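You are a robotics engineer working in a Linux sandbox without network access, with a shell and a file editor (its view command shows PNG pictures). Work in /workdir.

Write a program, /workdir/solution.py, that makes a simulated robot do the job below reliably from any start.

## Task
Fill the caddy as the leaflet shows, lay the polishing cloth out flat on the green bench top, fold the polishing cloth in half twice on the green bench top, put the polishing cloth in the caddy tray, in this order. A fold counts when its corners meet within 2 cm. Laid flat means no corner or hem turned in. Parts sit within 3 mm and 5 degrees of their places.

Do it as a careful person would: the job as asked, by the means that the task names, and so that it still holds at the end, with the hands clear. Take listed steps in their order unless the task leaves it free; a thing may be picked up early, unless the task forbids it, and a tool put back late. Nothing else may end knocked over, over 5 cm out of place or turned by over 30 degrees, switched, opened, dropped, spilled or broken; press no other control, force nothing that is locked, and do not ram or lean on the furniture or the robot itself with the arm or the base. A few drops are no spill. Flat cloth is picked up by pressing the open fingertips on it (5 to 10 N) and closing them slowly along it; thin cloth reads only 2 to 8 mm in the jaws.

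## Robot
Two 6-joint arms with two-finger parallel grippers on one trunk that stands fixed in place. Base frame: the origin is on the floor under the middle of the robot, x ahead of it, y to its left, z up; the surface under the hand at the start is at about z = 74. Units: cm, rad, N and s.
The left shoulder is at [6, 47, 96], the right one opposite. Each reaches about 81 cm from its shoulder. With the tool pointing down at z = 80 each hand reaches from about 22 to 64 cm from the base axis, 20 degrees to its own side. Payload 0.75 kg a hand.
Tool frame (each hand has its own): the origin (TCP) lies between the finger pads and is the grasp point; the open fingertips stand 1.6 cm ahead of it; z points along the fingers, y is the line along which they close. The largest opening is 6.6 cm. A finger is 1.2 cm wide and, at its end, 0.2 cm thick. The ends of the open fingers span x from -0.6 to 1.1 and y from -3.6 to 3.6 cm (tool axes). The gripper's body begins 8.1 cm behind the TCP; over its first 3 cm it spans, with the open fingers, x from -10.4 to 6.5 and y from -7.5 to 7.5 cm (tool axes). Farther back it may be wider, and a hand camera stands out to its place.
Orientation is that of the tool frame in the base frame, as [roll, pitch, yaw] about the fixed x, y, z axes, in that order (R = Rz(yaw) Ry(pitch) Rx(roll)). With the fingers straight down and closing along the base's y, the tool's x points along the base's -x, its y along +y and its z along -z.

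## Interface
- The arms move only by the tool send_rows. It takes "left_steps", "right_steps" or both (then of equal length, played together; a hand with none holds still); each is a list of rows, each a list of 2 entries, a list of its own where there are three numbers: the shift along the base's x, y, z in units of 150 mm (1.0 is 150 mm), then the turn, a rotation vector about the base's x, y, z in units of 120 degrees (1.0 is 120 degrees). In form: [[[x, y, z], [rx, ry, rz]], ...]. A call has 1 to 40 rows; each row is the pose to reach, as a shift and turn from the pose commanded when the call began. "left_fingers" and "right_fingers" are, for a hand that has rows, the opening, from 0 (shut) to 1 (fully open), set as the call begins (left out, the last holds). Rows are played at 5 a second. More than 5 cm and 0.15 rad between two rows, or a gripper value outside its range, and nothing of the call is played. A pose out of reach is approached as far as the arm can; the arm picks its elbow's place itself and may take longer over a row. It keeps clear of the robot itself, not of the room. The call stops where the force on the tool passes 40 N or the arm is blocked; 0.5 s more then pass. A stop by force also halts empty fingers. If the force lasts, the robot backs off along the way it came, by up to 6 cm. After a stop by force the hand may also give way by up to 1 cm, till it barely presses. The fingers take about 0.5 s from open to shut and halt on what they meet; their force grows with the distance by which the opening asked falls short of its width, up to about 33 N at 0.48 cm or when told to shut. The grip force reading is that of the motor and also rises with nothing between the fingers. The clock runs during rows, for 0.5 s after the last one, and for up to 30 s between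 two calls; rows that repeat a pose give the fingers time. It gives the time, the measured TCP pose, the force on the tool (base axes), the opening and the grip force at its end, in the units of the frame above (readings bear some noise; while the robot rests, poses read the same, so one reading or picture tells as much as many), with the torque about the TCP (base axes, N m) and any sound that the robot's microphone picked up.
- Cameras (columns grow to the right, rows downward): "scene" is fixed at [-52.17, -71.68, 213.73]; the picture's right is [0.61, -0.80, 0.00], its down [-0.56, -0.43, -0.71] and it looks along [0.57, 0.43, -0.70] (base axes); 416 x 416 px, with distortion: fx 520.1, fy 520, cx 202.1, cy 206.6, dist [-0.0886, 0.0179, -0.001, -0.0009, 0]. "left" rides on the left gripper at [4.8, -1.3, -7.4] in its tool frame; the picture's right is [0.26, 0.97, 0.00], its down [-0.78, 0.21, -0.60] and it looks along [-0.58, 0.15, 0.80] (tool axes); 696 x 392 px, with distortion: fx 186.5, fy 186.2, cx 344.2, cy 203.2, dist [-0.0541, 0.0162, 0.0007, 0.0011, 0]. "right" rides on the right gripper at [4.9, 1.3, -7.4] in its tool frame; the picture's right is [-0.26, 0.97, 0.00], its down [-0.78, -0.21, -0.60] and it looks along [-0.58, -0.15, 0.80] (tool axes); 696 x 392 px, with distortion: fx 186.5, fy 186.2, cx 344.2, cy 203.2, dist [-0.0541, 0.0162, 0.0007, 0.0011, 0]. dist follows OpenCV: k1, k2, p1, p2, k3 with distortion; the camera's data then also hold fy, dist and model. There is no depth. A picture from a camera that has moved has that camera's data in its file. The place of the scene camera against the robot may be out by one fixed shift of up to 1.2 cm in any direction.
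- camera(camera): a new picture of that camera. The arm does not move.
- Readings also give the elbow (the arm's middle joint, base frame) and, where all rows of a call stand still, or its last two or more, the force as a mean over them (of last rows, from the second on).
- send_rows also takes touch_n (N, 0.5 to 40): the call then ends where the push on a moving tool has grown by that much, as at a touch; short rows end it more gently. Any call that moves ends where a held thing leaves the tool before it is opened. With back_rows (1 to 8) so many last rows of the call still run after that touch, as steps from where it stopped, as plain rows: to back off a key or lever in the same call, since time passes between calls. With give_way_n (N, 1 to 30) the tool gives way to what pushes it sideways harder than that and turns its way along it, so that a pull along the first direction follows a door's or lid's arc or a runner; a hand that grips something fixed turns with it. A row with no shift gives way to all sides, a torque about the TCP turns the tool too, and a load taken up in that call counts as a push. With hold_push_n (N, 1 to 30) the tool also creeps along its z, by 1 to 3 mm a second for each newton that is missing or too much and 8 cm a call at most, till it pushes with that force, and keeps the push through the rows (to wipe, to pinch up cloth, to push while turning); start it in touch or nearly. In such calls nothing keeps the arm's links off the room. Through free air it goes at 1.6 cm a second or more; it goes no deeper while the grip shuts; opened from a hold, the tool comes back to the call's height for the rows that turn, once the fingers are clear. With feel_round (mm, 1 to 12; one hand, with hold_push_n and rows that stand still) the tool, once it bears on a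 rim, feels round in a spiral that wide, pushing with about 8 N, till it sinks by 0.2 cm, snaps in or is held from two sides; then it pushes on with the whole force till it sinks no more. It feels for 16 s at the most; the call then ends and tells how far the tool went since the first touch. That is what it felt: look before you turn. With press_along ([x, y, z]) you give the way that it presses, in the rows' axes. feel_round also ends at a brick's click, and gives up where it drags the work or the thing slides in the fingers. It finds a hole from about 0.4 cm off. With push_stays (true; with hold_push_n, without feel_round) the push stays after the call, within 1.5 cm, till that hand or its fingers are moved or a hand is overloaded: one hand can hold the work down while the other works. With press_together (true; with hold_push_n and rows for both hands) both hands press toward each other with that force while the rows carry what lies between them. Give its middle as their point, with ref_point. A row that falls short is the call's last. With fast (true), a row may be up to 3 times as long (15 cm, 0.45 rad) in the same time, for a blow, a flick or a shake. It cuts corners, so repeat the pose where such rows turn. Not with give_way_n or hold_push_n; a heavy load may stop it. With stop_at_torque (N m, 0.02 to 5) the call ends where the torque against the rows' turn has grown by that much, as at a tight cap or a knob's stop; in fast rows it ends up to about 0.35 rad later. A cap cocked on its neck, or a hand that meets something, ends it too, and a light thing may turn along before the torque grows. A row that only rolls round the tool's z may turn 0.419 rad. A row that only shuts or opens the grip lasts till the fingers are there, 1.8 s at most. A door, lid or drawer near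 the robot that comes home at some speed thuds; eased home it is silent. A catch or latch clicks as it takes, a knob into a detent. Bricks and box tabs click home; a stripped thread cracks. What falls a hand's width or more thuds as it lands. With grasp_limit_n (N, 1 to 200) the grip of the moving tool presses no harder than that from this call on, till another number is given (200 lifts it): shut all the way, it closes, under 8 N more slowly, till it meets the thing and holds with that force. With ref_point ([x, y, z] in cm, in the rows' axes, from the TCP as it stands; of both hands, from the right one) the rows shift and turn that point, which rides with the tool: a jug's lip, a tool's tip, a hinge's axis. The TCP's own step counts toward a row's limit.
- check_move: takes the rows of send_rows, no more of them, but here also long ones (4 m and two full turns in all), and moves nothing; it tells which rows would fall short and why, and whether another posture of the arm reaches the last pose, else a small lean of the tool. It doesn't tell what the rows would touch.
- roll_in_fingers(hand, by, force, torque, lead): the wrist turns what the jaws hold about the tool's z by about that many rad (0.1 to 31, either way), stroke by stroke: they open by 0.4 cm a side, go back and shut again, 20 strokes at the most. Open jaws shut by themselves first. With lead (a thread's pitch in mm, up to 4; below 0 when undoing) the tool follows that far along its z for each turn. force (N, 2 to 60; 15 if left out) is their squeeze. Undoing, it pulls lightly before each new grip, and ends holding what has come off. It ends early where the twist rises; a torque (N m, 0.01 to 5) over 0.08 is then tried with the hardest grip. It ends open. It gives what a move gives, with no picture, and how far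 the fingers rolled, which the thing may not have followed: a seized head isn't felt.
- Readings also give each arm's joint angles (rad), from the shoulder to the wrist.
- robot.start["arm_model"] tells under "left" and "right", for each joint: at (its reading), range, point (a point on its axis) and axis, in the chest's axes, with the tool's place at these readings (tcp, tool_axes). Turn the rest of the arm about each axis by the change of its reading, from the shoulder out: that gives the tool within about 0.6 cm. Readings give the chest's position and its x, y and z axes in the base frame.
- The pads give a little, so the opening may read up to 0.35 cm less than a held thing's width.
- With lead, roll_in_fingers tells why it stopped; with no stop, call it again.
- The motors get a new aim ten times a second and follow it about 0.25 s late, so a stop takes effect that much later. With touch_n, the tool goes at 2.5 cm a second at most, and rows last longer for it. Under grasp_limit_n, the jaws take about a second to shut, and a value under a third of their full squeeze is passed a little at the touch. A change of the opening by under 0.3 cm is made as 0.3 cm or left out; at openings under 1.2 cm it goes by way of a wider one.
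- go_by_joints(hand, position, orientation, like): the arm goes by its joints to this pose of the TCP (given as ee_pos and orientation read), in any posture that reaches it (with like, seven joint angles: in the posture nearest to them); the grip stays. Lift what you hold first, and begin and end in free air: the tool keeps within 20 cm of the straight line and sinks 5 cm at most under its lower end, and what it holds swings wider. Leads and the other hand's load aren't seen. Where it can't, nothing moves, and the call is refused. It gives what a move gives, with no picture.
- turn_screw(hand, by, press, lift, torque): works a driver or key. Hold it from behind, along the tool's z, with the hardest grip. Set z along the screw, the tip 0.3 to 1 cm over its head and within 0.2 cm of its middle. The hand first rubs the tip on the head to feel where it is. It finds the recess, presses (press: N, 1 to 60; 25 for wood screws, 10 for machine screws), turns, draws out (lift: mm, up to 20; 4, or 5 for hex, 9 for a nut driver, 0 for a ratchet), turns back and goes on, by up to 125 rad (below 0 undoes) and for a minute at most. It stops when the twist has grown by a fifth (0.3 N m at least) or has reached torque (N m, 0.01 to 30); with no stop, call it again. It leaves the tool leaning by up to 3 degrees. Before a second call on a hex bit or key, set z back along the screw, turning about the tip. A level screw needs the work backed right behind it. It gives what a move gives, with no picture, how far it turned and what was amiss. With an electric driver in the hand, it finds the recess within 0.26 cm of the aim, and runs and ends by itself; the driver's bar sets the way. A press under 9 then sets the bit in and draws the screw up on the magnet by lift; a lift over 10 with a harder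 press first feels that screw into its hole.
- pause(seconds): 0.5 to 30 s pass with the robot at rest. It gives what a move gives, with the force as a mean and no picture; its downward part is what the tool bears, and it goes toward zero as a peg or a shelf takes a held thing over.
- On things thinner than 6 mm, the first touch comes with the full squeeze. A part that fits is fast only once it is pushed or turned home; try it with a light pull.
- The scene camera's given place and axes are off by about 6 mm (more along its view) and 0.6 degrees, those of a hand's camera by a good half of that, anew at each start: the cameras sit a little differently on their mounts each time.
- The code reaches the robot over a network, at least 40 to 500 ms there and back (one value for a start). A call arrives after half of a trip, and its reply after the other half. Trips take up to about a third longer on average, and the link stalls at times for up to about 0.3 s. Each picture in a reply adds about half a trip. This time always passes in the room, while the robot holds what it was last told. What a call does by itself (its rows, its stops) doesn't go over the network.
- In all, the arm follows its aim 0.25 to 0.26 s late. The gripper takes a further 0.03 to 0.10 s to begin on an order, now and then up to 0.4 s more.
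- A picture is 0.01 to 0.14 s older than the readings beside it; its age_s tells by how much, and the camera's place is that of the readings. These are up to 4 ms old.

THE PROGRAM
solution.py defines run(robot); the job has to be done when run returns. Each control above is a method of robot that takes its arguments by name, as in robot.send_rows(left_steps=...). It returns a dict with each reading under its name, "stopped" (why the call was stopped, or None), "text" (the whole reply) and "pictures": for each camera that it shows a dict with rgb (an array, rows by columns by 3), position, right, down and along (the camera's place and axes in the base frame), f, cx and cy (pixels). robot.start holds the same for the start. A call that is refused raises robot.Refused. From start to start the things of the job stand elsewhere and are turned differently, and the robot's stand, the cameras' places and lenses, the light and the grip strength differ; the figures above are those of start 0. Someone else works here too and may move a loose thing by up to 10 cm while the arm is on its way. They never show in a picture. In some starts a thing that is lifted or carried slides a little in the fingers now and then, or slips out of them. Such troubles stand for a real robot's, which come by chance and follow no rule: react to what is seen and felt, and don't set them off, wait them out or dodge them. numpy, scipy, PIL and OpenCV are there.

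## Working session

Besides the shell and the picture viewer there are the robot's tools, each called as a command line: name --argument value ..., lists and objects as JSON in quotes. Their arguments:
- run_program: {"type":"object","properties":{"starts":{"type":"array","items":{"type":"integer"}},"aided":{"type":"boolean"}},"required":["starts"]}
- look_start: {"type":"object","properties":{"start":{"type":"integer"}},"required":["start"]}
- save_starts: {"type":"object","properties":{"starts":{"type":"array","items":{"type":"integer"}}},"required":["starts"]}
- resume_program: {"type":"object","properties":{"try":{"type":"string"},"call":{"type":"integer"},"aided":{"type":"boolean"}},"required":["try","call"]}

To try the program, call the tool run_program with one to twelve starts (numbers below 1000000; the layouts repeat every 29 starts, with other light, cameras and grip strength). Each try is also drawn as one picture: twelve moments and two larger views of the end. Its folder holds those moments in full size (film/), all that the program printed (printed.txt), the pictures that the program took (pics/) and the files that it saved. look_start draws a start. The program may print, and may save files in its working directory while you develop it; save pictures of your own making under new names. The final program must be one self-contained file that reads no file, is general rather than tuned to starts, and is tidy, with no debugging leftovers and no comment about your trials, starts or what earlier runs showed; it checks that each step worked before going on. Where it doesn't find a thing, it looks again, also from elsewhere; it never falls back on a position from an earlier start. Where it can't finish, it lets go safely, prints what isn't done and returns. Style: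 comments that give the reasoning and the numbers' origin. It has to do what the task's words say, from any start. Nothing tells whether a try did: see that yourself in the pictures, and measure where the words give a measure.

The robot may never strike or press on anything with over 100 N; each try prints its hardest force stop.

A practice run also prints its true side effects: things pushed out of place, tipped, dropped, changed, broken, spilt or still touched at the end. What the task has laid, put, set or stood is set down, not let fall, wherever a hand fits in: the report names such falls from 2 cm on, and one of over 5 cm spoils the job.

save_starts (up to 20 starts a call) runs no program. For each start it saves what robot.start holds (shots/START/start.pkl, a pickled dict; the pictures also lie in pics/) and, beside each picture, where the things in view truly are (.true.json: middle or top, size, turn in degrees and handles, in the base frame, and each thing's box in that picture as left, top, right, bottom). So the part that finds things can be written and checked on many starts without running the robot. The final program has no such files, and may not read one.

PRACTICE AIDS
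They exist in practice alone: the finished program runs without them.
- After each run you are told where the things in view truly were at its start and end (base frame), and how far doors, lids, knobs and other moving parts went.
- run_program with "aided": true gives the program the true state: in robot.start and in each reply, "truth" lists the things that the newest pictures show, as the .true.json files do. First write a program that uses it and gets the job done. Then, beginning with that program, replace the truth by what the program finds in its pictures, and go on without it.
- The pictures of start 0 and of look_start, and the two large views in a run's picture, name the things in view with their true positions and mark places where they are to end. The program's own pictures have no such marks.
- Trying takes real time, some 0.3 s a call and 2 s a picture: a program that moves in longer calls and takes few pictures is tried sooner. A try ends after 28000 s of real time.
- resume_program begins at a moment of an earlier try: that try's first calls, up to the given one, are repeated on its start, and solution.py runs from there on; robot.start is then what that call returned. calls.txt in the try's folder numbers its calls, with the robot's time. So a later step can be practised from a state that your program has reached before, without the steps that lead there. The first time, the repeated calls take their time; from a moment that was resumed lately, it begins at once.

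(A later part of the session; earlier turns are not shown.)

View /workdir/tmp/v.png

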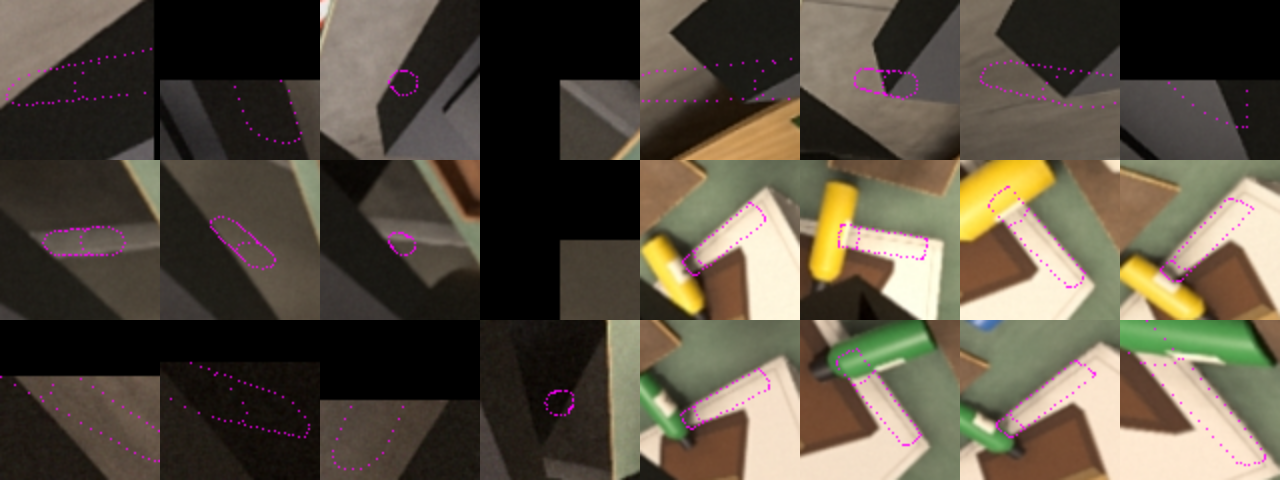

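```bash
cd /workdir && ls -la src tmp runs | head -120
```

```text
runs:
total 108
drwxr-xr-x 27 agent agent 4096 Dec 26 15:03 .
drwxr-xr-x  8 agent agent 4096 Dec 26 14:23 ..
drwxr-xr-x  4 agent agent 4096 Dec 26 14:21 003_start0
drwxr-xr-x  4 agent agent 4096 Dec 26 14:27 004_start0
drwxr-xr-x  4 agent agent 4096 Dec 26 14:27 004_start1
drwxr-xr-x  4 agent agent 4096 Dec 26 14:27 004_start10
drwxr-xr-x  4 agent agent 4096 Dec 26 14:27 004_start4
drwxr-xr-x  4 agent agent 4096 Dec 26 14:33 005_start2
drwxr-xr-x  4 agent agent 4096 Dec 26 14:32 005_start4
drwxr-xr-x  4 agent agent 4096 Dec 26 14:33 005_start6
drwxr-xr-x  4 agent agent 4096 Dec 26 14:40 006_start3
drwxr-xr-x  4 agent agent 4096 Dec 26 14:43 006_start4
drwxr-xr-x  4 agent agent 4096 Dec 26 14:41 006_start6
drwxr-xr-x  4 agent agent 4096 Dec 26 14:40 006_start7
drwxr-xr-x  4 agent agent 4096 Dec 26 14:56 007_start4
drwxr-xr-x  4 agent agent 4096 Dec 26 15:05 008_start58
drwxr-xr-x  4 agent agent 4096 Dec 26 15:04 008_start61
drwxr-xr-x  4 agent agent 4096 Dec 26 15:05 008_start62
drwxr-xr-x  4 agent agent 4096 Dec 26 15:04 008_start65
drwxr-xr-x  4 agent agent 4096 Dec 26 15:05 008_start66
drwxr-xr-x  4 agent agent 4096 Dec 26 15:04 008_start67
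drwxr-xr-x  4 agent agent 4096 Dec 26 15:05 008_start68
drwxr-xr-x  4 agent agent 4096 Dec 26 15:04 008_start72
drwxr-xr-x  4 agent agent 4096 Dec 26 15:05 008_start74
drwxr-xr-x  4 agent agent 4096 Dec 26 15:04 008_start76
drwxr-xr-x  4 agent agent 4096 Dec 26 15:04 008_start79
drwxr-xr-x  4 agent agent 4096 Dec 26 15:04 008_start81

src:
total 84
drwxr-xr-x 2 agent agent  4096 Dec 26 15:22 .
drwxr-xr-x 8 agent agent  4096 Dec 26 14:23 ..
-rw-r--r-- 1 agent agent 14458 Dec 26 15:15 a_geom.py
-rw-r--r-- 1 agent agent  7883 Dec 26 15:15 b_view.py
-rw-r--r-- 1 agent agent  8507 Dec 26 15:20 c_caddy.py
-rw-r--r-- 1 agent agent  1425 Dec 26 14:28 cam.py
-rw-r--r-- 1 agent agent 13685 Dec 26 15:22 d_bottle.py
-rw-r--r-- 1 agent agent  1480 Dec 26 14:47 dbg.py
-rw-r--r-- 1 agent agent  6859 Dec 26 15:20 e_scene.py
-rw-r--r-- 1 agent agent  2001 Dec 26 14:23 expbase.py
-rw-r--r-- 1 agent agent  1858 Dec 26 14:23 kin.py

tmp:
total 14948
drwxr-xr-x 2 agent agent    4096 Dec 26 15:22 .
drwxr-xr-x 8 agent agent    4096 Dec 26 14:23 ..
-rw-r--r-- 1 agent agent     700 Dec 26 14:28 a2.py
-rw-r--r-- 1 agent agent     334 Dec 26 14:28 a3.py
-rw-r--r-- 1 agent agent    1995 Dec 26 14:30 a4.py
-rw-r--r-- 1 agent agent    1346 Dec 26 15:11 b1.py
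-rw-r--r-- 1 agent agent    1639 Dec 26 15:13 b2.py
-rw-r--r-- 1 agent agent    1233 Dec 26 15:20 b3.py
-rw-r--r-- 1 agent agent    1027 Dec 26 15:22 b4.py
-rw-r--r-- 1 agent agent    8114 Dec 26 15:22 bot8.pkl
-rw-r--r-- 1 agent agent     776 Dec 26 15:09 c1.py
-rw-r--r-- 1 agent agent    1237 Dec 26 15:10 c2.py
-rw-r--r-- 1 agent agent    4658 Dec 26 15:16 cal8.pkl
-rw-r--r-- 1 agent agent    2218 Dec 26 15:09 dev.py
-rw-r--r-- 1 agent agent     905 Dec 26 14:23 e2.py
-rw-r--r-- 1 agent agent    1192 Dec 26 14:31 e3.py
-rw-r--r-- 1 agent agent    2808 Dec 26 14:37 e4.py
-rw-r--r-- 1 agent agent    2865 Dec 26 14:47 e5.py
-rw-r--r-- 1 agent agent    1675 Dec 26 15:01 e6.py
-rw-r--r-- 1 agent agent  176447 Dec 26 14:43 end.png
-rw-r--r-- 1 agent agent    1477 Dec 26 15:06 f1.py
-rw-r--r-- 1 agent agent    1255 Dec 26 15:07 f2.py
-rw-r--r-- 1 agent agent     401 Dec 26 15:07 f3.py
-rwxr-xr-x 1 agent agent     802 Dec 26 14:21 grid.py
-rw-r--r-- 1 agent agent     738 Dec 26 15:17 l1.py
-rw-r--r-- 1 agent agent     375 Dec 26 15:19 l2.py
-rw-r--r-- 1 agent agent     610 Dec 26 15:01 ls.py
-rw-r--r-- 1 agent agent 2677116 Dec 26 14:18 m0.png
-rw-r--r-- 1 agent agent 2543606 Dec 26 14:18 m12.png
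-rw-r--r-- 1 agent agent 2753838 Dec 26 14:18 m18.png
-rw-r--r-- 1 agent agent 2801131 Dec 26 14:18 m24.png
-rw-r--r-- 1 agent agent 2634528 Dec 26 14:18 m6.png
-rw-r--r-- 1 agent agent     492 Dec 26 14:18 mont.py
-rw-r--r-- 1 agent agent    1222 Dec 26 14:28 plot.py
-rw-r--r-- 1 agent agent  379327 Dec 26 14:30 reg0.pkl
-rw-r--r-- 1 agent agent    4394 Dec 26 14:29 reg0.py
-rw-r--r-- 1 agent agent  507475 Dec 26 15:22 v.png
-rw-r--r-- 1 agent agent  684690 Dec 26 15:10 w.png
```

```bash
cd /workdir && cat src/a_geom.py
```

```text
import cv2
import numpy as np
from scipy.ndimage import gaussian_filter, gaussian_filter1d
from scipy.optimize import least_squares
from scipy.spatial.transform import Rotation

# Lengths are in cm and angles in rad unless a name or a comment says degrees.

BENCH_Z = 74.0                        # the bench top, from the robot's description
UP = np.array([0.0, 0.0, 1.0])


class Trouble(Exception):
    """A step that could not be done, with the reason."""


# ---------------------------------------------------------------- geometry

def rot_x(a):
    c, s = np.cos(a), np.sin(a)
    return np.array([[1, 0, 0], [0, c, -s], [0, s, c]])


def rot_y(a):
    c, s = np.cos(a), np.sin(a)
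    return np.array([[c, 0, s], [0, 1, 0], [-s, 0, c]])


def rot_z(a):
    c, s = np.cos(a), np.sin(a)
    return np.array([[c, -s, 0], [s, c, 0], [0, 0, 1]])


def rot_of(vector):
    return cv2.Rodrigues(np.asarray(vector, float))[0]


def vector_of(rot):
    return Rotation.from_matrix(rot).as_rotvec()


def wrap(a, period=2 * np.pi):
    return (a + period / 2) % period - period / 2


def norm(v):
    return np.linalg.norm(v, axis=-1)


def unit(v):
    v = np.asarray(v, float)
    return v / (norm(v)[..., None] + 1e-12)


def heading(v):
    return np.arctan2(v[1], v[0])


def flat(angle):
    """The level unit vector with this heading."""
    return np.array([np.cos(angle), np.sin(angle), 0.0])


def at_height(p, z):
    return np.array([p[0], p[1], z], float)


def tool(yaw, tilt=0.0, roll=0.0):
    """Fingers down, raised by tilt toward the heading yaw, then rolled about themselves.

    Without roll the jaws close level and across that heading, and the camera is behind them.
    """
    return rot_z(yaw) @ rot_y(-tilt) @ np.diag([-1.0, 1.0, -1.0]) @ rot_z(roll)


def aimed(target, distance, yaw, tilt, roll=0.0):
    """The tool pose that points at the target, which the camera then sees clear of the fingers."""
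    rot = tool(yaw, np.radians(tilt), np.radians(roll))
    return np.asarray(target, float) - rot[:, 2] * distance, rot


def blend(a, b, t):
    """The pose (position, rotation) a share t of the way from a to b."""
    return a[0] + (b[0] - a[0]) * t, rot_of(vector_of(b[1] @ a[1].T) * t) @ a[1]


def given_pose(picture):
    """A camera's position and axes (right, down, along) as its picture gives them."""
    axes = np.array([picture["right"], picture["down"], picture["along"]], float).T
    return np.array(picture["position"], float), Rotation.from_matrix(axes).as_matrix()


def eased(count):
    """Shares of a way for count rows: slow at both ends, so the soft joints don't overshoot."""
    speed = np.minimum(1.0, np.minimum(np.arange(1, count + 1) / 2, np.arange(count, 0, -1) / 3))
    return np.cumsum(speed) / speed.sum()


# ---------------------------------------------------------------- arms

# Link lengths as robot.start["arm_model"] gives them.
UPPER_ARM = np.array([5.955, 0.0, 30.0])
FOREARM, WRIST_TO_TCP = 30.0, 20.0
LINK_TO_TOOL = np.array([[0.0, 0.0, 1.0], [0.0, 1.0, 0.0], [-1.0, 0.0, 0.0]])
TIP = 1.6                             # the fingertips stand this far ahead of the TCP
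MAX_OPENING = 6.6
# Half the width of each joint's friction band: how far the command must lead before it moves.
FRICTION = np.radians([0.11, 0.8, 0.42, 0.15, 0.15, 0.12])


class Arm:
    """One arm: its kinematics, its state and the corrections found for its readings."""

    def __init__(self, name, start):
        self.name = name
        self.side = 1.0 if name == "left" else -1.0
        model = start["arm_model"][name]
        self.shoulder = np.array(start["chest position"]) + model["point"][1]
        self.limits = np.delete(np.array(model["range"]), 2, axis=0)    # the third is a dummy
        self.offsets = np.zeros(6)    # true joint angles less the read ones
        self.mount = np.zeros(6)      # shift and turn of the camera on its mount (tool axes)
        self.friction = FRICTION.copy()
        self.lead = np.zeros(6)       # the side of its friction band on which each joint rests
        self.read(start)
        self.command = self.forward(self.q)
        self.goal = self.pose
        (p, rot), (eye, axes) = self.pose, given_pose(start["pictures"][name])
        self.eye = (rot.T @ (eye - p), rot.T @ axes)      # the camera's given place on the tool

    def links(self, q):
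        """Elbow, wrist, TCP and the tool's rotation at the joint angles q."""
        turn = -self.side
        rot = rot_z(turn * q[0]) @ rot_y(q[1])
        elbow = self.shoulder + rot @ UPPER_ARM
        rot = rot @ rot_y(q[2] - np.pi / 2)
        wrist = elbow + rot[:, 0] * FOREARM
        rot = rot @ rot_x(turn * q[3]) @ rot_y(q[4]) @ rot_x(turn * q[5])
        return elbow, wrist, wrist + rot[:, 0] * WRIST_TO_TCP, rot @ LINK_TO_TOOL

    def forward(self, q):
        return self.links(q)[2:]

    def camera(self, q):
        """The true pose of the hand's camera at the joint readings q."""
        p, rot = self.forward(q + self.offsets)
        return p + rot @ (self.eye[0] + self.mount[:3]), rot @ rot_of(self.mount[3:]) @ self.eye[1]

    def inverse(self, pose, like=None):
        """Joint angles for a pose, elbow up and the wrist nearest to like; None out of reach."""
        turn = -self.side
        w = pose[0] - pose[1][:, 2] * WRIST_TO_TCP - self.shoulder
        out, upper = np.hypot(w[0], w[1]), norm(UPPER_ARM)
        cosine = (upper ** 2 + w @ w - FOREARM ** 2) / (2 * upper * norm(w))
        if abs(cosine) > 1:
            return None
        rise = np.arctan2(w[2], out) + np.arccos(cosine)
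        fore = np.arctan2(w[2] - upper * np.sin(rise), out - upper * np.cos(rise))
        q1 = np.pi / 2 - np.arctan2(UPPER_ARM[0], UPPER_ARM[2]) - rise
        m = (rot_z(heading(w)) @ rot_y(-fore)).T @ pose[1] @ LINK_TO_TOOL.T
        q = np.array([turn * heading(w), q1, np.pi / 2 - fore - q1,
                      turn * np.arctan2(m[1, 0], -m[2, 0]), np.arccos(np.clip(m[0, 0], -1, 1)),
                      turn * np.arctan2(m[0, 1], m[0, 2])])
        flipped = np.r_[q[:3], wrap(q[3] + np.pi), -q[4], wrap(q[5] + np.pi)]
        if like is None:              # the forearm rolled as little as possible
            return q if abs(q[3]) <= np.pi / 2 else flipped
        return min((q, flipped), key=lambda c: np.abs(c - like).sum())

    def reaches(self, pose, like=None):
        """Whether the pose is in reach with some margin to the stretched arm and the limits."""
        q = self.inverse(pose, like)
        return (q is not None and q[2] > 0.42
                and np.all(q > self.limits[:, 0] + 0.1) and np.all(q < self.limits[:, 1] - 0.1))

    def read(self, reply):
        value = lambda key: reply[self.name + "_" + key]
        self.q = np.delete(np.array(value("joint angles")), 2)
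        # The pose is read more finely than the angles are, so the angles are refined from it.
        fine = self.inverse((np.array(value("ee_pos")),
                             Rotation.from_euler("xyz", value("orientation")).as_matrix()), self.q)
        if fine is not None and np.abs(fine - self.q).max() < 0.006:
            self.q = fine
        self.width = value("gripper_width")
        self.grip = value("grip_force")
        self.force = np.array(value("force"))

    @property
    def angles(self):
        return self.q + self.offsets

    @property
    def pose(self):
        """Where the tool truly is, as far as the calibration knows."""
        return self.forward(self.angles)

    def bearing(self, point):
        return heading(point - self.shoulder)

    def line(self, *poses, speed=15.0):
        """Joint angles, one set a row, for straight moves through the poses at speed cm/s."""
        poses = [self.goal, *poses]
        spans = [max(norm(b[0] - a[0]) / (speed / 5), norm(vector_of(b[1] @ a[1].T)) / 0.11, 1e-6)
                 for a, b in zip(poses, poses[1:])]
        ends = np.r_[0, np.cumsum(spans)]
        path = []
        for t in eased(int(np.ceil(ends[-1] + 1.5)) if ends[-1] > 0.3 else 1) * ends[-1]:
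            i = min(np.searchsorted(ends, t, "right"), len(spans)) - 1
            path.append(blend(poses[i], poses[i + 1], (t - ends[i]) / spans[i]))
        return self.follow(path)

    def follow(self, poses):
        path, q = [], self.angles
        for pose in poses:
            q = self.inverse(pose, q)
            if q is None:
                raise Trouble(f"the {self.name} hand can't reach {np.round(pose[0])}")
            path.append(q)
        return path

    def swing(self, *poses, speed=18.0):
        """Like line, but straight in the joints: safe through the wrist's singular posture."""
        qs = [self.angles] + [self.inverse(pose) for pose in poses]
        if any(q is None for q in qs):
            raise Trouble(f"the {self.name} hand can't reach {np.round(poses[-1][0])}")
        dense = np.vstack([np.linspace(a, b, 20)[:-1] for a, b in zip(qs, qs[1:])] + [qs[-1]])
        way = [self.forward(q) for q in dense]
        ends = np.r_[0, np.cumsum([max(norm(b[0] - a[0]) / (speed / 5), np.abs(dq).max() / 0.2,
                                       norm(vector_of(b[1] @ a[1].T)) / 0.11, 1e-6)
                                   for a, b, dq in zip(way, way[1:], np.diff(dense, axis=0))])]
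        shares = eased(int(np.ceil(ends[-1] + 1.5))) * ends[-1]
        return list(np.array([np.interp(shares, ends, column) for column in dense.T]).T)

    def commands(self, path):
        """The poses to command for a path: each joint is led by its friction band."""
        out, before = [], self.angles
        for q in path:
            moving = np.abs(q - before) > 4e-4
            self.lead = np.where(moving, np.sign(q - before), self.lead)
            before = np.where(moving, q, before)
            out.append(self.forward(q - self.offsets + self.friction * self.lead))
        return out

    def resync(self):
        """Take the command to be what it must be if the arm rests freely where it is read."""
        self.command = self.forward(self.q + self.friction * self.lead)


class Rig:
    """The robot's calls, in true poses."""

    def __init__(self, robot):
        self.robot = robot
        self.left, self.right = Arm("left", robot.start), Arm("right", robot.start)
        self.arms = (self.left, self.right)

    def update(self, reply):
        for arm in self.arms:
            arm.read(reply)

    def play(self, paths, opening=None, hold=0, free=True, **options):
        """Play {arm: path} together and return why the robot stopped, or None.

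        opening is {arm: cm}; hold repeats the last row; free=False says that the hand may
        lean on something, so that where it rests tells nothing about its command.
        """
        count = max(len(path) for path in paths.values())
        plans = {}
        for arm, path in paths.items():
            path = np.array([arm.angles, *path])
            shares = np.linspace(0, len(path) - 1, count + 1)[1:]
            rows = np.array([np.interp(shares, np.arange(len(path)), c) for c in path.T]).T
            plans[arm] = [arm.command] + arm.commands(rows)
            arm.goal = arm.forward(rows[-1])
        # A row may be 5 cm and 0.15 rad long at most; longer ones are cut for both hands alike.
        cuts = [max(int(max(norm(p[i + 1][0] - p[i][0]) / 4.9,
                            norm(vector_of(p[i + 1][1] @ p[i][1].T)) / 0.147)) + 1
                    for p in plans.values()) for i in range(count)]
        for arm, p in plans.items():
            plans[arm] = [blend(p[i], p[i + 1], (k + 1) / n)
                          for i, n in enumerate(cuts) for k in range(n)] + p[-1:] * hold
        for arm, cm in (opening or {}).items():
            options[arm.name + "_fingers"] = float(np.clip(cm / MAX_OPENING, 0, 1))
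        stopped = None
        for first in range(0, sum(cuts) + hold, 40):
            for arm, plan in plans.items():
                chunk, (p0, rot0) = plan[first:first + 40], arm.command
                options[arm.name + "_steps"] = [
                    [((p - p0) / 15).tolist(), (vector_of(rot @ rot0.T) / np.radians(120)).tolist()]
                    for p, rot in chunk]
                arm.command = chunk[-1]
            reply = self.robot.send_rows(**options)
            self.update(reply)
            stopped = reply["stopped"] or ("out of reach" if "out of reach" in reply["text"] else None)
            if stopped:
                break
        for arm in plans:
            if free or stopped:
                arm.resync()
            if stopped:
                arm.goal = arm.pose
        return stopped

    def look(self, arm=None):
        """A new picture from an arm's camera, or from the scene camera."""
        name = arm.name if arm else "scene"
        return View(self.robot.camera(camera=name)["pictures"][name], arm)

    def move(self, arm, *poses, speed=15.0, opening=None, **options):
        return self.play({arm: arm.line(*poses, speed=speed)},
                         None if opening is None else {arm: opening}, **options)

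    def swing(self, arm, *poses, speed=18.0, opening=None, **options):
        return self.play({arm: arm.swing(*poses, speed=speed)},
                         None if opening is None else {arm: opening}, **options)

    def jaws(self, arm, opening, rows=3, **options):
        """Open or shut the jaws with the command left as it is."""
        reply = self.robot.send_rows(**{
            arm.name + "_steps": [[[0, 0, 0], [0, 0, 0]]] * rows,
            arm.name + "_fingers": float(np.clip(opening / MAX_OPENING, 0, 1))}, **options)
        self.update(reply)

    def settle(self, arm, pose, tolerance=0.1, tries=4):
        """Correct the last millimetres, in free air, till the tool is at the pose."""
        for _ in range(tries):
            now = arm.pose
            if norm(now[0] - pose[0]) + 8 * norm(vector_of(now[1] @ pose[1].T)) < tolerance:
                break
            before, aim, lead = arm.angles, arm.follow([pose])[0], arm.lead
            aim = np.where(np.abs(aim - before) > 0.001, aim, before)
            if self.play({arm: [aim]}, hold=1):
                break
            # A joint that turned round and went too far has less friction than was thought.
            over = (arm.angles - aim) * arm.lead * (arm.lead == -lead)
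            arm.friction = np.clip(arm.friction - 0.3 * over, 0.2 * FRICTION, 1.4 * FRICTION)
            arm.resync()
        arm.goal = pose
```

```bash
cd /workdir && cat src/b_view.py src/c_caddy.py
```

```text
# ---------------------------------------------------------------- pictures

BENCH_GREEN = (0.89, 1.0, 0.85)       # the bench's red, green and blue in an average picture


def finger_hull(grow=0.0):
    """Corners of one finger in tool axes, with y measured outward from its inner face.

    A wedge with a round hump on the camera's side, triangulated from the hand cameras.
    """
    hump = [(2.0 + 0.9 * np.cos(a), y, -5.1 + 0.9 * np.sin(a))
            for a in np.radians([-40, 0, 30, 60, 90]) for y in (0.0, 2.5)]
    rest = [(x, y, TIP) for x in (-0.6, 0.9) for y in (0.0, 0.25)] + [
        (x, y, z) for x, z in ((-2.0, -5.6), (2.2, -6.6), (0.0, -7.5)) for y in (0.0, 2.6)]
    corners = np.array(hump + rest)
    return corners + grow * np.sign(corners - [0.2, 0.1, -3.0])


def colours_of(rgb):
    """Hue in degrees, saturation from 0 to 1 and value from 0 to 255, with the cast taken out.

    The bench is in every picture, so its green serves as the reference for the white balance.
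    """
    smooth = cv2.GaussianBlur(rgb, (0, 0), 0.7)
    hue, sat, val = cv2.split(cv2.cvtColor(smooth, cv2.COLOR_RGB2HSV))
    bench = (hue > 62) & (hue < 170) & (sat > 0.08) & (sat < 0.3) & (val > 90) & (val < 240)
    if bench.sum() > 3000:
        smooth *= np.median(smooth[bench][:, 1:2] / smooth[bench], axis=0) * np.float32(BENCH_GREEN)
    return cv2.split(cv2.cvtColor(smooth, cv2.COLOR_RGB2HSV))


def ramp(values, zero, one):
    return np.clip((values - zero) / (one - zero), 0, 1)


class View:
    """One picture, and where its camera truly was as far as the calibration knows."""

    def __init__(self, picture, arm=None):
        self.rgb = np.asarray(picture["rgb"], np.float32)
        self.size = np.array(self.rgb.shape[1::-1])
        self.focal = np.array([picture["f"], picture.get("fy", picture["f"])], float)
        self.centre = np.array([picture["cx"], picture["cy"]], float)
        self.dist = np.array(picture.get("dist", np.zeros(5)), float)
        self.arm = arm
        self.pose = given_pose(picture)
        self.hue, self.sat, self.val = colours_of(self.rgb)
        self.cache = {}
        self.free = np.ones(self.rgb.shape[:2], np.float32)      # 0 where the fingers hide things
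        if arm:
            self.q, self.width = arm.q.copy(), arm.width
            self.refresh()

    def refresh(self):
        """Take up the arm's present calibration."""
        self.pose = self.arm.camera(self.q)
        p, rot = self.arm.forward(self.q + self.arm.offsets)
        self.free[:], self.cache = 1, {}
        for side in (1, -1):
            corners = p + ((finger_hull(0.12) + [0, self.width / 2, 0]) * [1, side, 1]) @ rot.T
            # Points along the edges too, as the corners next to the lens leave the picture.
            shares = np.linspace(0, 1, 12)[:, None, None, None]
            pixels = self.project(corners * shares + corners[:, None] * (1 - shares), spread=20)
            pixels = pixels[pixels[..., 0] > -9e3]
            cv2.fillConvexPoly(self.free, cv2.convexHull(pixels.astype(np.int32)), 0)

    def project(self, points, pose=None, spread=6.0):
        """Pixels of points; far outside for those behind the camera or beyond its lens model."""
        p, rot = pose or self.pose
        c = (np.asarray(points, float) - p) @ rot
        x, y = np.moveaxis(c[..., :2] / np.maximum(c[..., 2:], 1e-3), -1, 0)
        r2 = x * x + y * y
        k1, k2, p1, p2, _ = self.dist
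        gain = 1 + k1 * np.minimum(r2, 6) + k2 * np.minimum(r2, 6) ** 2
        pixels = np.stack([x * gain + 2 * p1 * x * y + p2 * (r2 + 2 * x * x),
                           y * gain + 2 * p2 * x * y + p1 * (r2 + 2 * y * y)], -1)
        pixels = pixels * self.focal + self.centre
        pixels[(r2 > spread) | (c[..., 2] < 0.3)] = -1e4
        return pixels

    def rays(self, pixels):
        pixels = np.asarray(pixels, float)
        lens = np.array([[self.focal[0], 0, self.centre[0]], [0, self.focal[1], self.centre[1]],
                         [0, 0, 1]])
        xy = cv2.undistortPointsIter(pixels.reshape(-1, 1, 2), lens, self.dist, None, None,
                                     (3, 30, 1e-6)).reshape(-1, 2)
        return unit(np.c_[xy, np.ones(len(xy))] @ self.pose[1].T).reshape(*pixels.shape[:-1], 3)

    def on_level(self, pixels, z):
        """Where the pixels' rays meet the level z."""
        rays = self.rays(pixels)
        return self.pose[0] + rays * ((z - self.pose[0][2]) / np.minimum(rays[..., 2:], -1e-3))

    def hue_near(self, hue, within):
        """1 for pixels within so many degrees of a hue, falling to 0 at half as many again."""
        return ramp(np.abs(wrap(self.hue - hue, 360)), 1.5 * within, within)

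    def bench(self):
        return self.hue_near(108, 36) * ramp(self.sat, 0.05, 0.09) * ramp(self.sat, 0.38, 0.3)


def sample(image, pixels):
    """The image at these pixels, interpolated; 0 outside it."""
    flat_list = np.asarray(pixels, np.float32).reshape(-1, 2)
    padded = np.vstack([flat_list, np.zeros((-len(flat_list) % 256 or 256, 2), np.float32)])
    values = cv2.remap(image, padded.reshape(-1, 256, 2), None, cv2.INTER_LINEAR)
    tail = image.shape[2:]
    return values.reshape(-1, *tail)[:len(flat_list)].reshape(*np.shape(pixels)[:-1], *tail)


def grid(xs, ys, z):
    return np.stack(np.broadcast_arrays(xs[:, None], ys[None, :], z), -1)


def edge_normals(view, points, tangents, outward, pose=None):
    """Pixels of points on an outline, and the outward unit normals there in the picture."""
    pixels = view.project(points, pose)
    along = unit(view.project(points + 0.05 * tangents, pose) - pixels)
    normals = np.c_[-along[:, 1], along[:, 0]]
    flip = np.sign(((view.project(points + 0.05 * outward, pose) - pixels) * normals).sum(1))
    return pixels, normals * flip[:, None]


def strongest_peak(strength, allowed, steps, reach):
    """For each row, the offset and height of the best peak within reach, nearer ones favoured."""
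    peak = (strength >= np.roll(strength, 1, 1)) & (strength >= np.roll(strength, -1, 1))
    score = np.where(peak & allowed & (np.abs(steps) <= reach),
                     strength * np.exp(-0.5 * (steps / reach) ** 2), 0)
    rows, i = np.arange(len(score)), np.clip(score.argmax(1), 1, len(steps) - 2)
    before, at, after = (strength[rows, i + k] for k in (-1, 0, 1))
    fine = 0.5 * (before - after) / np.minimum(before - 2 * at + after, -1e-6)
    return steps[i] + np.clip(fine, -1, 1) * (steps[1] - steps[0]), score[rows, i]


def match_shape(votes, xs, ys, pattern, reach, yaws, near=None):
    """The place (x, y, yaw) where a shape fits best into maps of votes, and its mean vote.

    pattern(x, y) gives a weight map for each map of votes, in the shape's own frame, out to
    reach cm. With near, only places within 5 cm of it count.
    """
    cells = np.arange(-reach, reach + 0.01, xs[1] - xs[0])
    best = (None, -np.inf)
    for yaw in yaws:
        weights = pattern(*np.moveaxis(grid(cells, cells, 0.0) @ rot_z(yaw), -1, 0)[:2])
        score = sum(cv2.filter2D(v, -1, w.astype(np.float32), borderType=cv2.BORDER_CONSTANT)
                    for v, w in zip(votes, weights)) / sum(w.sum() for w in weights)
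        if near is not None:
            score[np.hypot(xs[:, None] - near[0], ys - near[1]) > 5] = -np.inf
        i, j = np.unravel_index(score.argmax(), score.shape)
        if score[i, j] > best[1]:
            best = (np.array([xs[i], ys[j], yaw]), score[i, j])
    return best


def votes_from_above(views, kinds, xs, ys, z):
    """For each kind of colour, a map of the level z: +1 for each view that shows it, else -1."""
    total = 0
    for view in views:
        maps = (2 * np.dstack(kinds(view)) - 1) * (view.free * (view.val > 35))[..., None]
        total = total + sample(maps.astype(np.float32), view.project(grid(xs, ys, z)))
    return cv2.split(total)


# ---------------------------------------------------------------- the caddy

# The caddy's own frame: origin under its middle, x from the tray to the block with the holes.
# Its sizes were measured in the hand cameras' pictures.
CADDY_HALF = np.array([15.0, 11.0])
CADDY_TOP, CADDY_FLOOR, CADDY_WALL = 3.2, 0.6, 0.7
BLOCK_X, HOLE_X, TRAY_X = 6.44, 10.72, -4.0
HOLES = {"oil": (8.62, 1.5), "wax": (3.85, 2.0), "lube": (-0.51, 1.1), "gloss": (-4.57, 1.7),
         "string": (-8.83, 1.3)}      # y and radius, left to right as in the leaflet
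BLOOM = 0.37                          # px by which a bright edge spreads in the pictures


def caddy_pose(place):
    """The caddy's frame for its place (x, y, yaw)."""
    return at_height(place, BENCH_Z), rot_z(place[2])


def in_caddy(place, point):
    origin, rot = caddy_pose(place)
    return origin + np.asarray(point, float) @ rot.T


def behind_block(place, eye, points):
    """Which of the points the caddy's block hides from eye."""
    origin, rot = caddy_pose(place)
    eye, way = (eye - origin) @ rot, (points - eye) @ rot + 1e-9
    low = (np.array([BLOCK_X, -CADDY_HALF[1], 0]) - eye) / way
    high = (np.array([*CADDY_HALF, CADDY_TOP]) - eye) / way
    enter = np.minimum(low, high).max(-1)
    return (enter > 0) & (enter < np.minimum(np.maximum(low, high).min(-1), 0.995))


def wood(view):
    return view.hue_near(24, 7) * ramp(view.sat, 0.2, 0.3)


def match_caddy(views, near=None):
    """The rough place of the caddy from its colours seen from above, and how well it matched."""
    def kinds(view):
        block = view.hue_near(46, 11) * ramp(view.sat, 0.2, 0.28) * ramp(view.sat, 0.75, 0.65)
        return block, wood(view), view.bench()

    def pattern(x, y):
        outside = np.maximum(np.abs(x) - CADDY_HALF[0], np.abs(y) - CADDY_HALF[1])
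        hole = np.any([np.hypot(x - HOLE_X, y - at) < r for at, r in HOLES.values()], axis=0)
        return (2.0 * ((outside < 0) & (x > BLOCK_X) & ~hole), (outside < 0) & (x < BLOCK_X),
                (outside > 0.5) & (outside < 2.5))

    xs, ys = np.arange(10, 85, 0.5), np.arange(-30, 75, 0.5)
    yaws = np.radians(np.arange(-45, 46, 3) if near is None else np.degrees(near[2]) + np.arange(-10, 11, 2))
    return match_shape(votes_from_above(views, kinds, xs, ys, BENCH_Z + 2.5), xs, ys, pattern, 21,
                       yaws, near)


def caddy_edges(eye):
    """Points on the caddy's outlines as seen from eye: point, tangent, outward, kind.

    Kinds: 0 the block's top, 1 a hole, 2 the dark wood against the bench.
    """
    rows = []

    def line(a, b, outward, kind):
        a, b = np.array(a, float), np.array(b, float)
        count = int(norm(b - a))
        rows.extend((a + (b - a) * (k + 0.5) / count, unit(b - a), outward, kind)
                    for k in range(count))

    (x, y), top = CADDY_HALF, CADDY_TOP
    line([x, -y, top], [x, y, top], [1, 0, 0], 0)
    line([BLOCK_X, 1 - y, top], [BLOCK_X, y - 1, top], [-1, 0, 0], 0)
    for side in (1, -1):
        line([BLOCK_X, y * side, top], [x, y * side, top], [0, side, 0], 0)
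        z = 0.0 if eye[1] * side > y else top - 0.06      # a wall's foot or its rim is outermost
        line([-x, y * side, z], [BLOCK_X, y * side, z], [0, side, 0], 2)
    z = 0.0 if eye[0] < -x else top - 0.06
    line([-x, -y, z], [-x, y, z], [-1, 0, 0], 2)
    for at, radius in HOLES.values():
        rows.extend(([HOLE_X, at, top] + flat(a) * radius, flat(a + np.pi / 2), -flat(a), 1)
                    for a in np.arange(16) * np.pi / 8)
    return [np.array(column, float) for column in zip(*rows)]


def nudged(pose, change):
    return pose[0] + change[:3], rot_of(change[3:]) @ pose[1]


def register(view, place, reaches, spread, bottles=()):
    """The camera's pose in the caddy's frame, fitted to the caddy's edges in the picture.

    reaches are the search distances in px, round by round; spread is how far (cm, rad) the
    view's own pose may be off. Returns the pose, its covariance and how many edge points fit.
    """
    origin, rot = caddy_pose(place)
    first = (rot.T @ (view.pose[0] - origin), rot.T @ view.pose[1])
    scale, change = np.repeat(spread, 3), np.zeros(6)
    for reach in reaches:
        pose = nudged(first, change)
        points, tangents, outward, kind = caddy_edges(pose[0])
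        pixels, normals = edge_normals(view, points, tangents, outward, pose)
        steps = np.arange(-reach - 3, reach + 3.1, 0.5)
        across = pixels[:, None] + normals[:, None] * steps[:, None]
        colour = sample(view.rgb, across)
        red, green, blue = np.moveaxis(colour, -1, 0)
        wall = (kind == 2)[:, None]
        fall = -2 * gaussian_filter1d(np.where(wall, 2 * (red - green), red + green - blue),
                                      1.5, axis=1, order=1)
        pale = (red > green - 3) & (green > 0.72 * red) & (blue < 0.88 * green) & (red > 90)
        brown, bench = (red > green) & (red > 40), (green > red) & (green > 50)
        allowed = np.where(wall, np.roll(brown, 4, 1) & np.roll(bench, -4, 1), np.roll(pale, 4, 1))
        free = sample(view.free, across) > 0.99
        offset, strength = strongest_peak(
            fall, allowed & np.roll(free, 5, 1) & np.roll(free, -5, 1), steps, reach)
        # While the search is wide, a hole could be taken for its neighbour.
        use = (strength > 8) & ((kind != 1) | (reach < 7))
        for bottle in bottles:
            use &= ~bottle.hides(in_caddy(place, pose[0]), in_caddy(place, points), 0.3)
        found = pixels + normals * offset[:, None]

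        def misfit(c):
            off = ((view.project(points[use], nudged(first, c)) - found[use]) * normals[use]).sum(1)
            return np.r_[off + BLOOM, 0.5 * c / scale]

        fit = least_squares(misfit, change, loss="cauchy", f_scale=max(0.4, reach / 5),
                            x_scale=[1, 1, 1, 0.04, 0.04, 0.04], max_nfev=12)
        change = fit.x
    # Neighbouring edge points err alike, so each counts as no better than 0.5 px.
    return (nudged(first, change), 0.25 * np.linalg.inv(fit.jac.T @ fit.jac + 1e-6 * np.eye(6)),
            int((np.abs(fit.fun[:-6]) < 0.7).sum()))


class Calibration:
    """The arms' reading errors and the caddy's place, fitted together to views of the caddy.

    The readings come from the motors and are off by degrees, mostly at the wrist, and each
    camera sits some millimetres off on its mount; both stay the same during a job.
    """

    # What is expected, from the robot's description: joint offsets, then the camera's mount.
    EXPECTED = np.r_[np.radians([0.7, 1.0, 1.0, 2.5, 2.5, 2.5]), [0.3] * 3, [0.005] * 3]
    # What no fixed offset explains (play and sag), in cm and rad.
    UNEXPLAINED = np.diag(np.repeat([0.06, 0.002], 3) ** 2)

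    def __init__(self, arms, place):
        self.arms, self.place, self.sights = arms, place, []

    def add(self, view):
        """Use one more view; False if the caddy doesn't show well enough in it."""
        known = sum(seen.arm is view.arm for seen, _, _ in self.sights) >= 2
        if known:
            sight = register(view, self.place, (8, 5, 3, 2.5), (1.0, 0.03))
        else:
            rough = match_caddy([view], self.place)[0]
            sight = register(view, rough, (14, 10, 6, 4, 3, 2.5), (2.0, 0.1))
        if sight[2] < 70:
            return False
        weight = np.linalg.cholesky(np.linalg.inv(sight[1] + self.UNEXPLAINED)).T
        self.sights.append((view, sight[0], weight))
        self.solve()
        return True

    def misfit(self, values):
        self.place = values[:3]
        for arm, errors in zip(self.arms, values[3:].reshape(2, 12)):
            arm.offsets, arm.mount = errors[:6], errors[6:]
        origin, rot = caddy_pose(self.place)
        out = []
        for view, (p, axes), weight in self.sights:
            eye, eye_axes = view.arm.camera(view.q)
            out.append(weight @ np.r_[rot.T @ (eye - origin) - p, vector_of(rot.T @ eye_axes @ axes.T)])
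        return np.r_[np.ravel(out), values[3:] / np.tile(self.EXPECTED, 2)]

    def solve(self):
        first = np.concatenate([self.place] + [np.r_[arm.offsets, arm.mount] for arm in self.arms])
        fit = least_squares(self.misfit, first, loss="soft_l1", f_scale=2.5,
                            x_scale=np.r_[1, 1, 0.02, np.tile(self.EXPECTED, 2)], max_nfev=20)
        self.errors = norm(self.misfit(fit.x)[:-24].reshape(-1, 6)) / np.sqrt(6)
        for arm in self.arms:
            arm.goal = arm.pose
```

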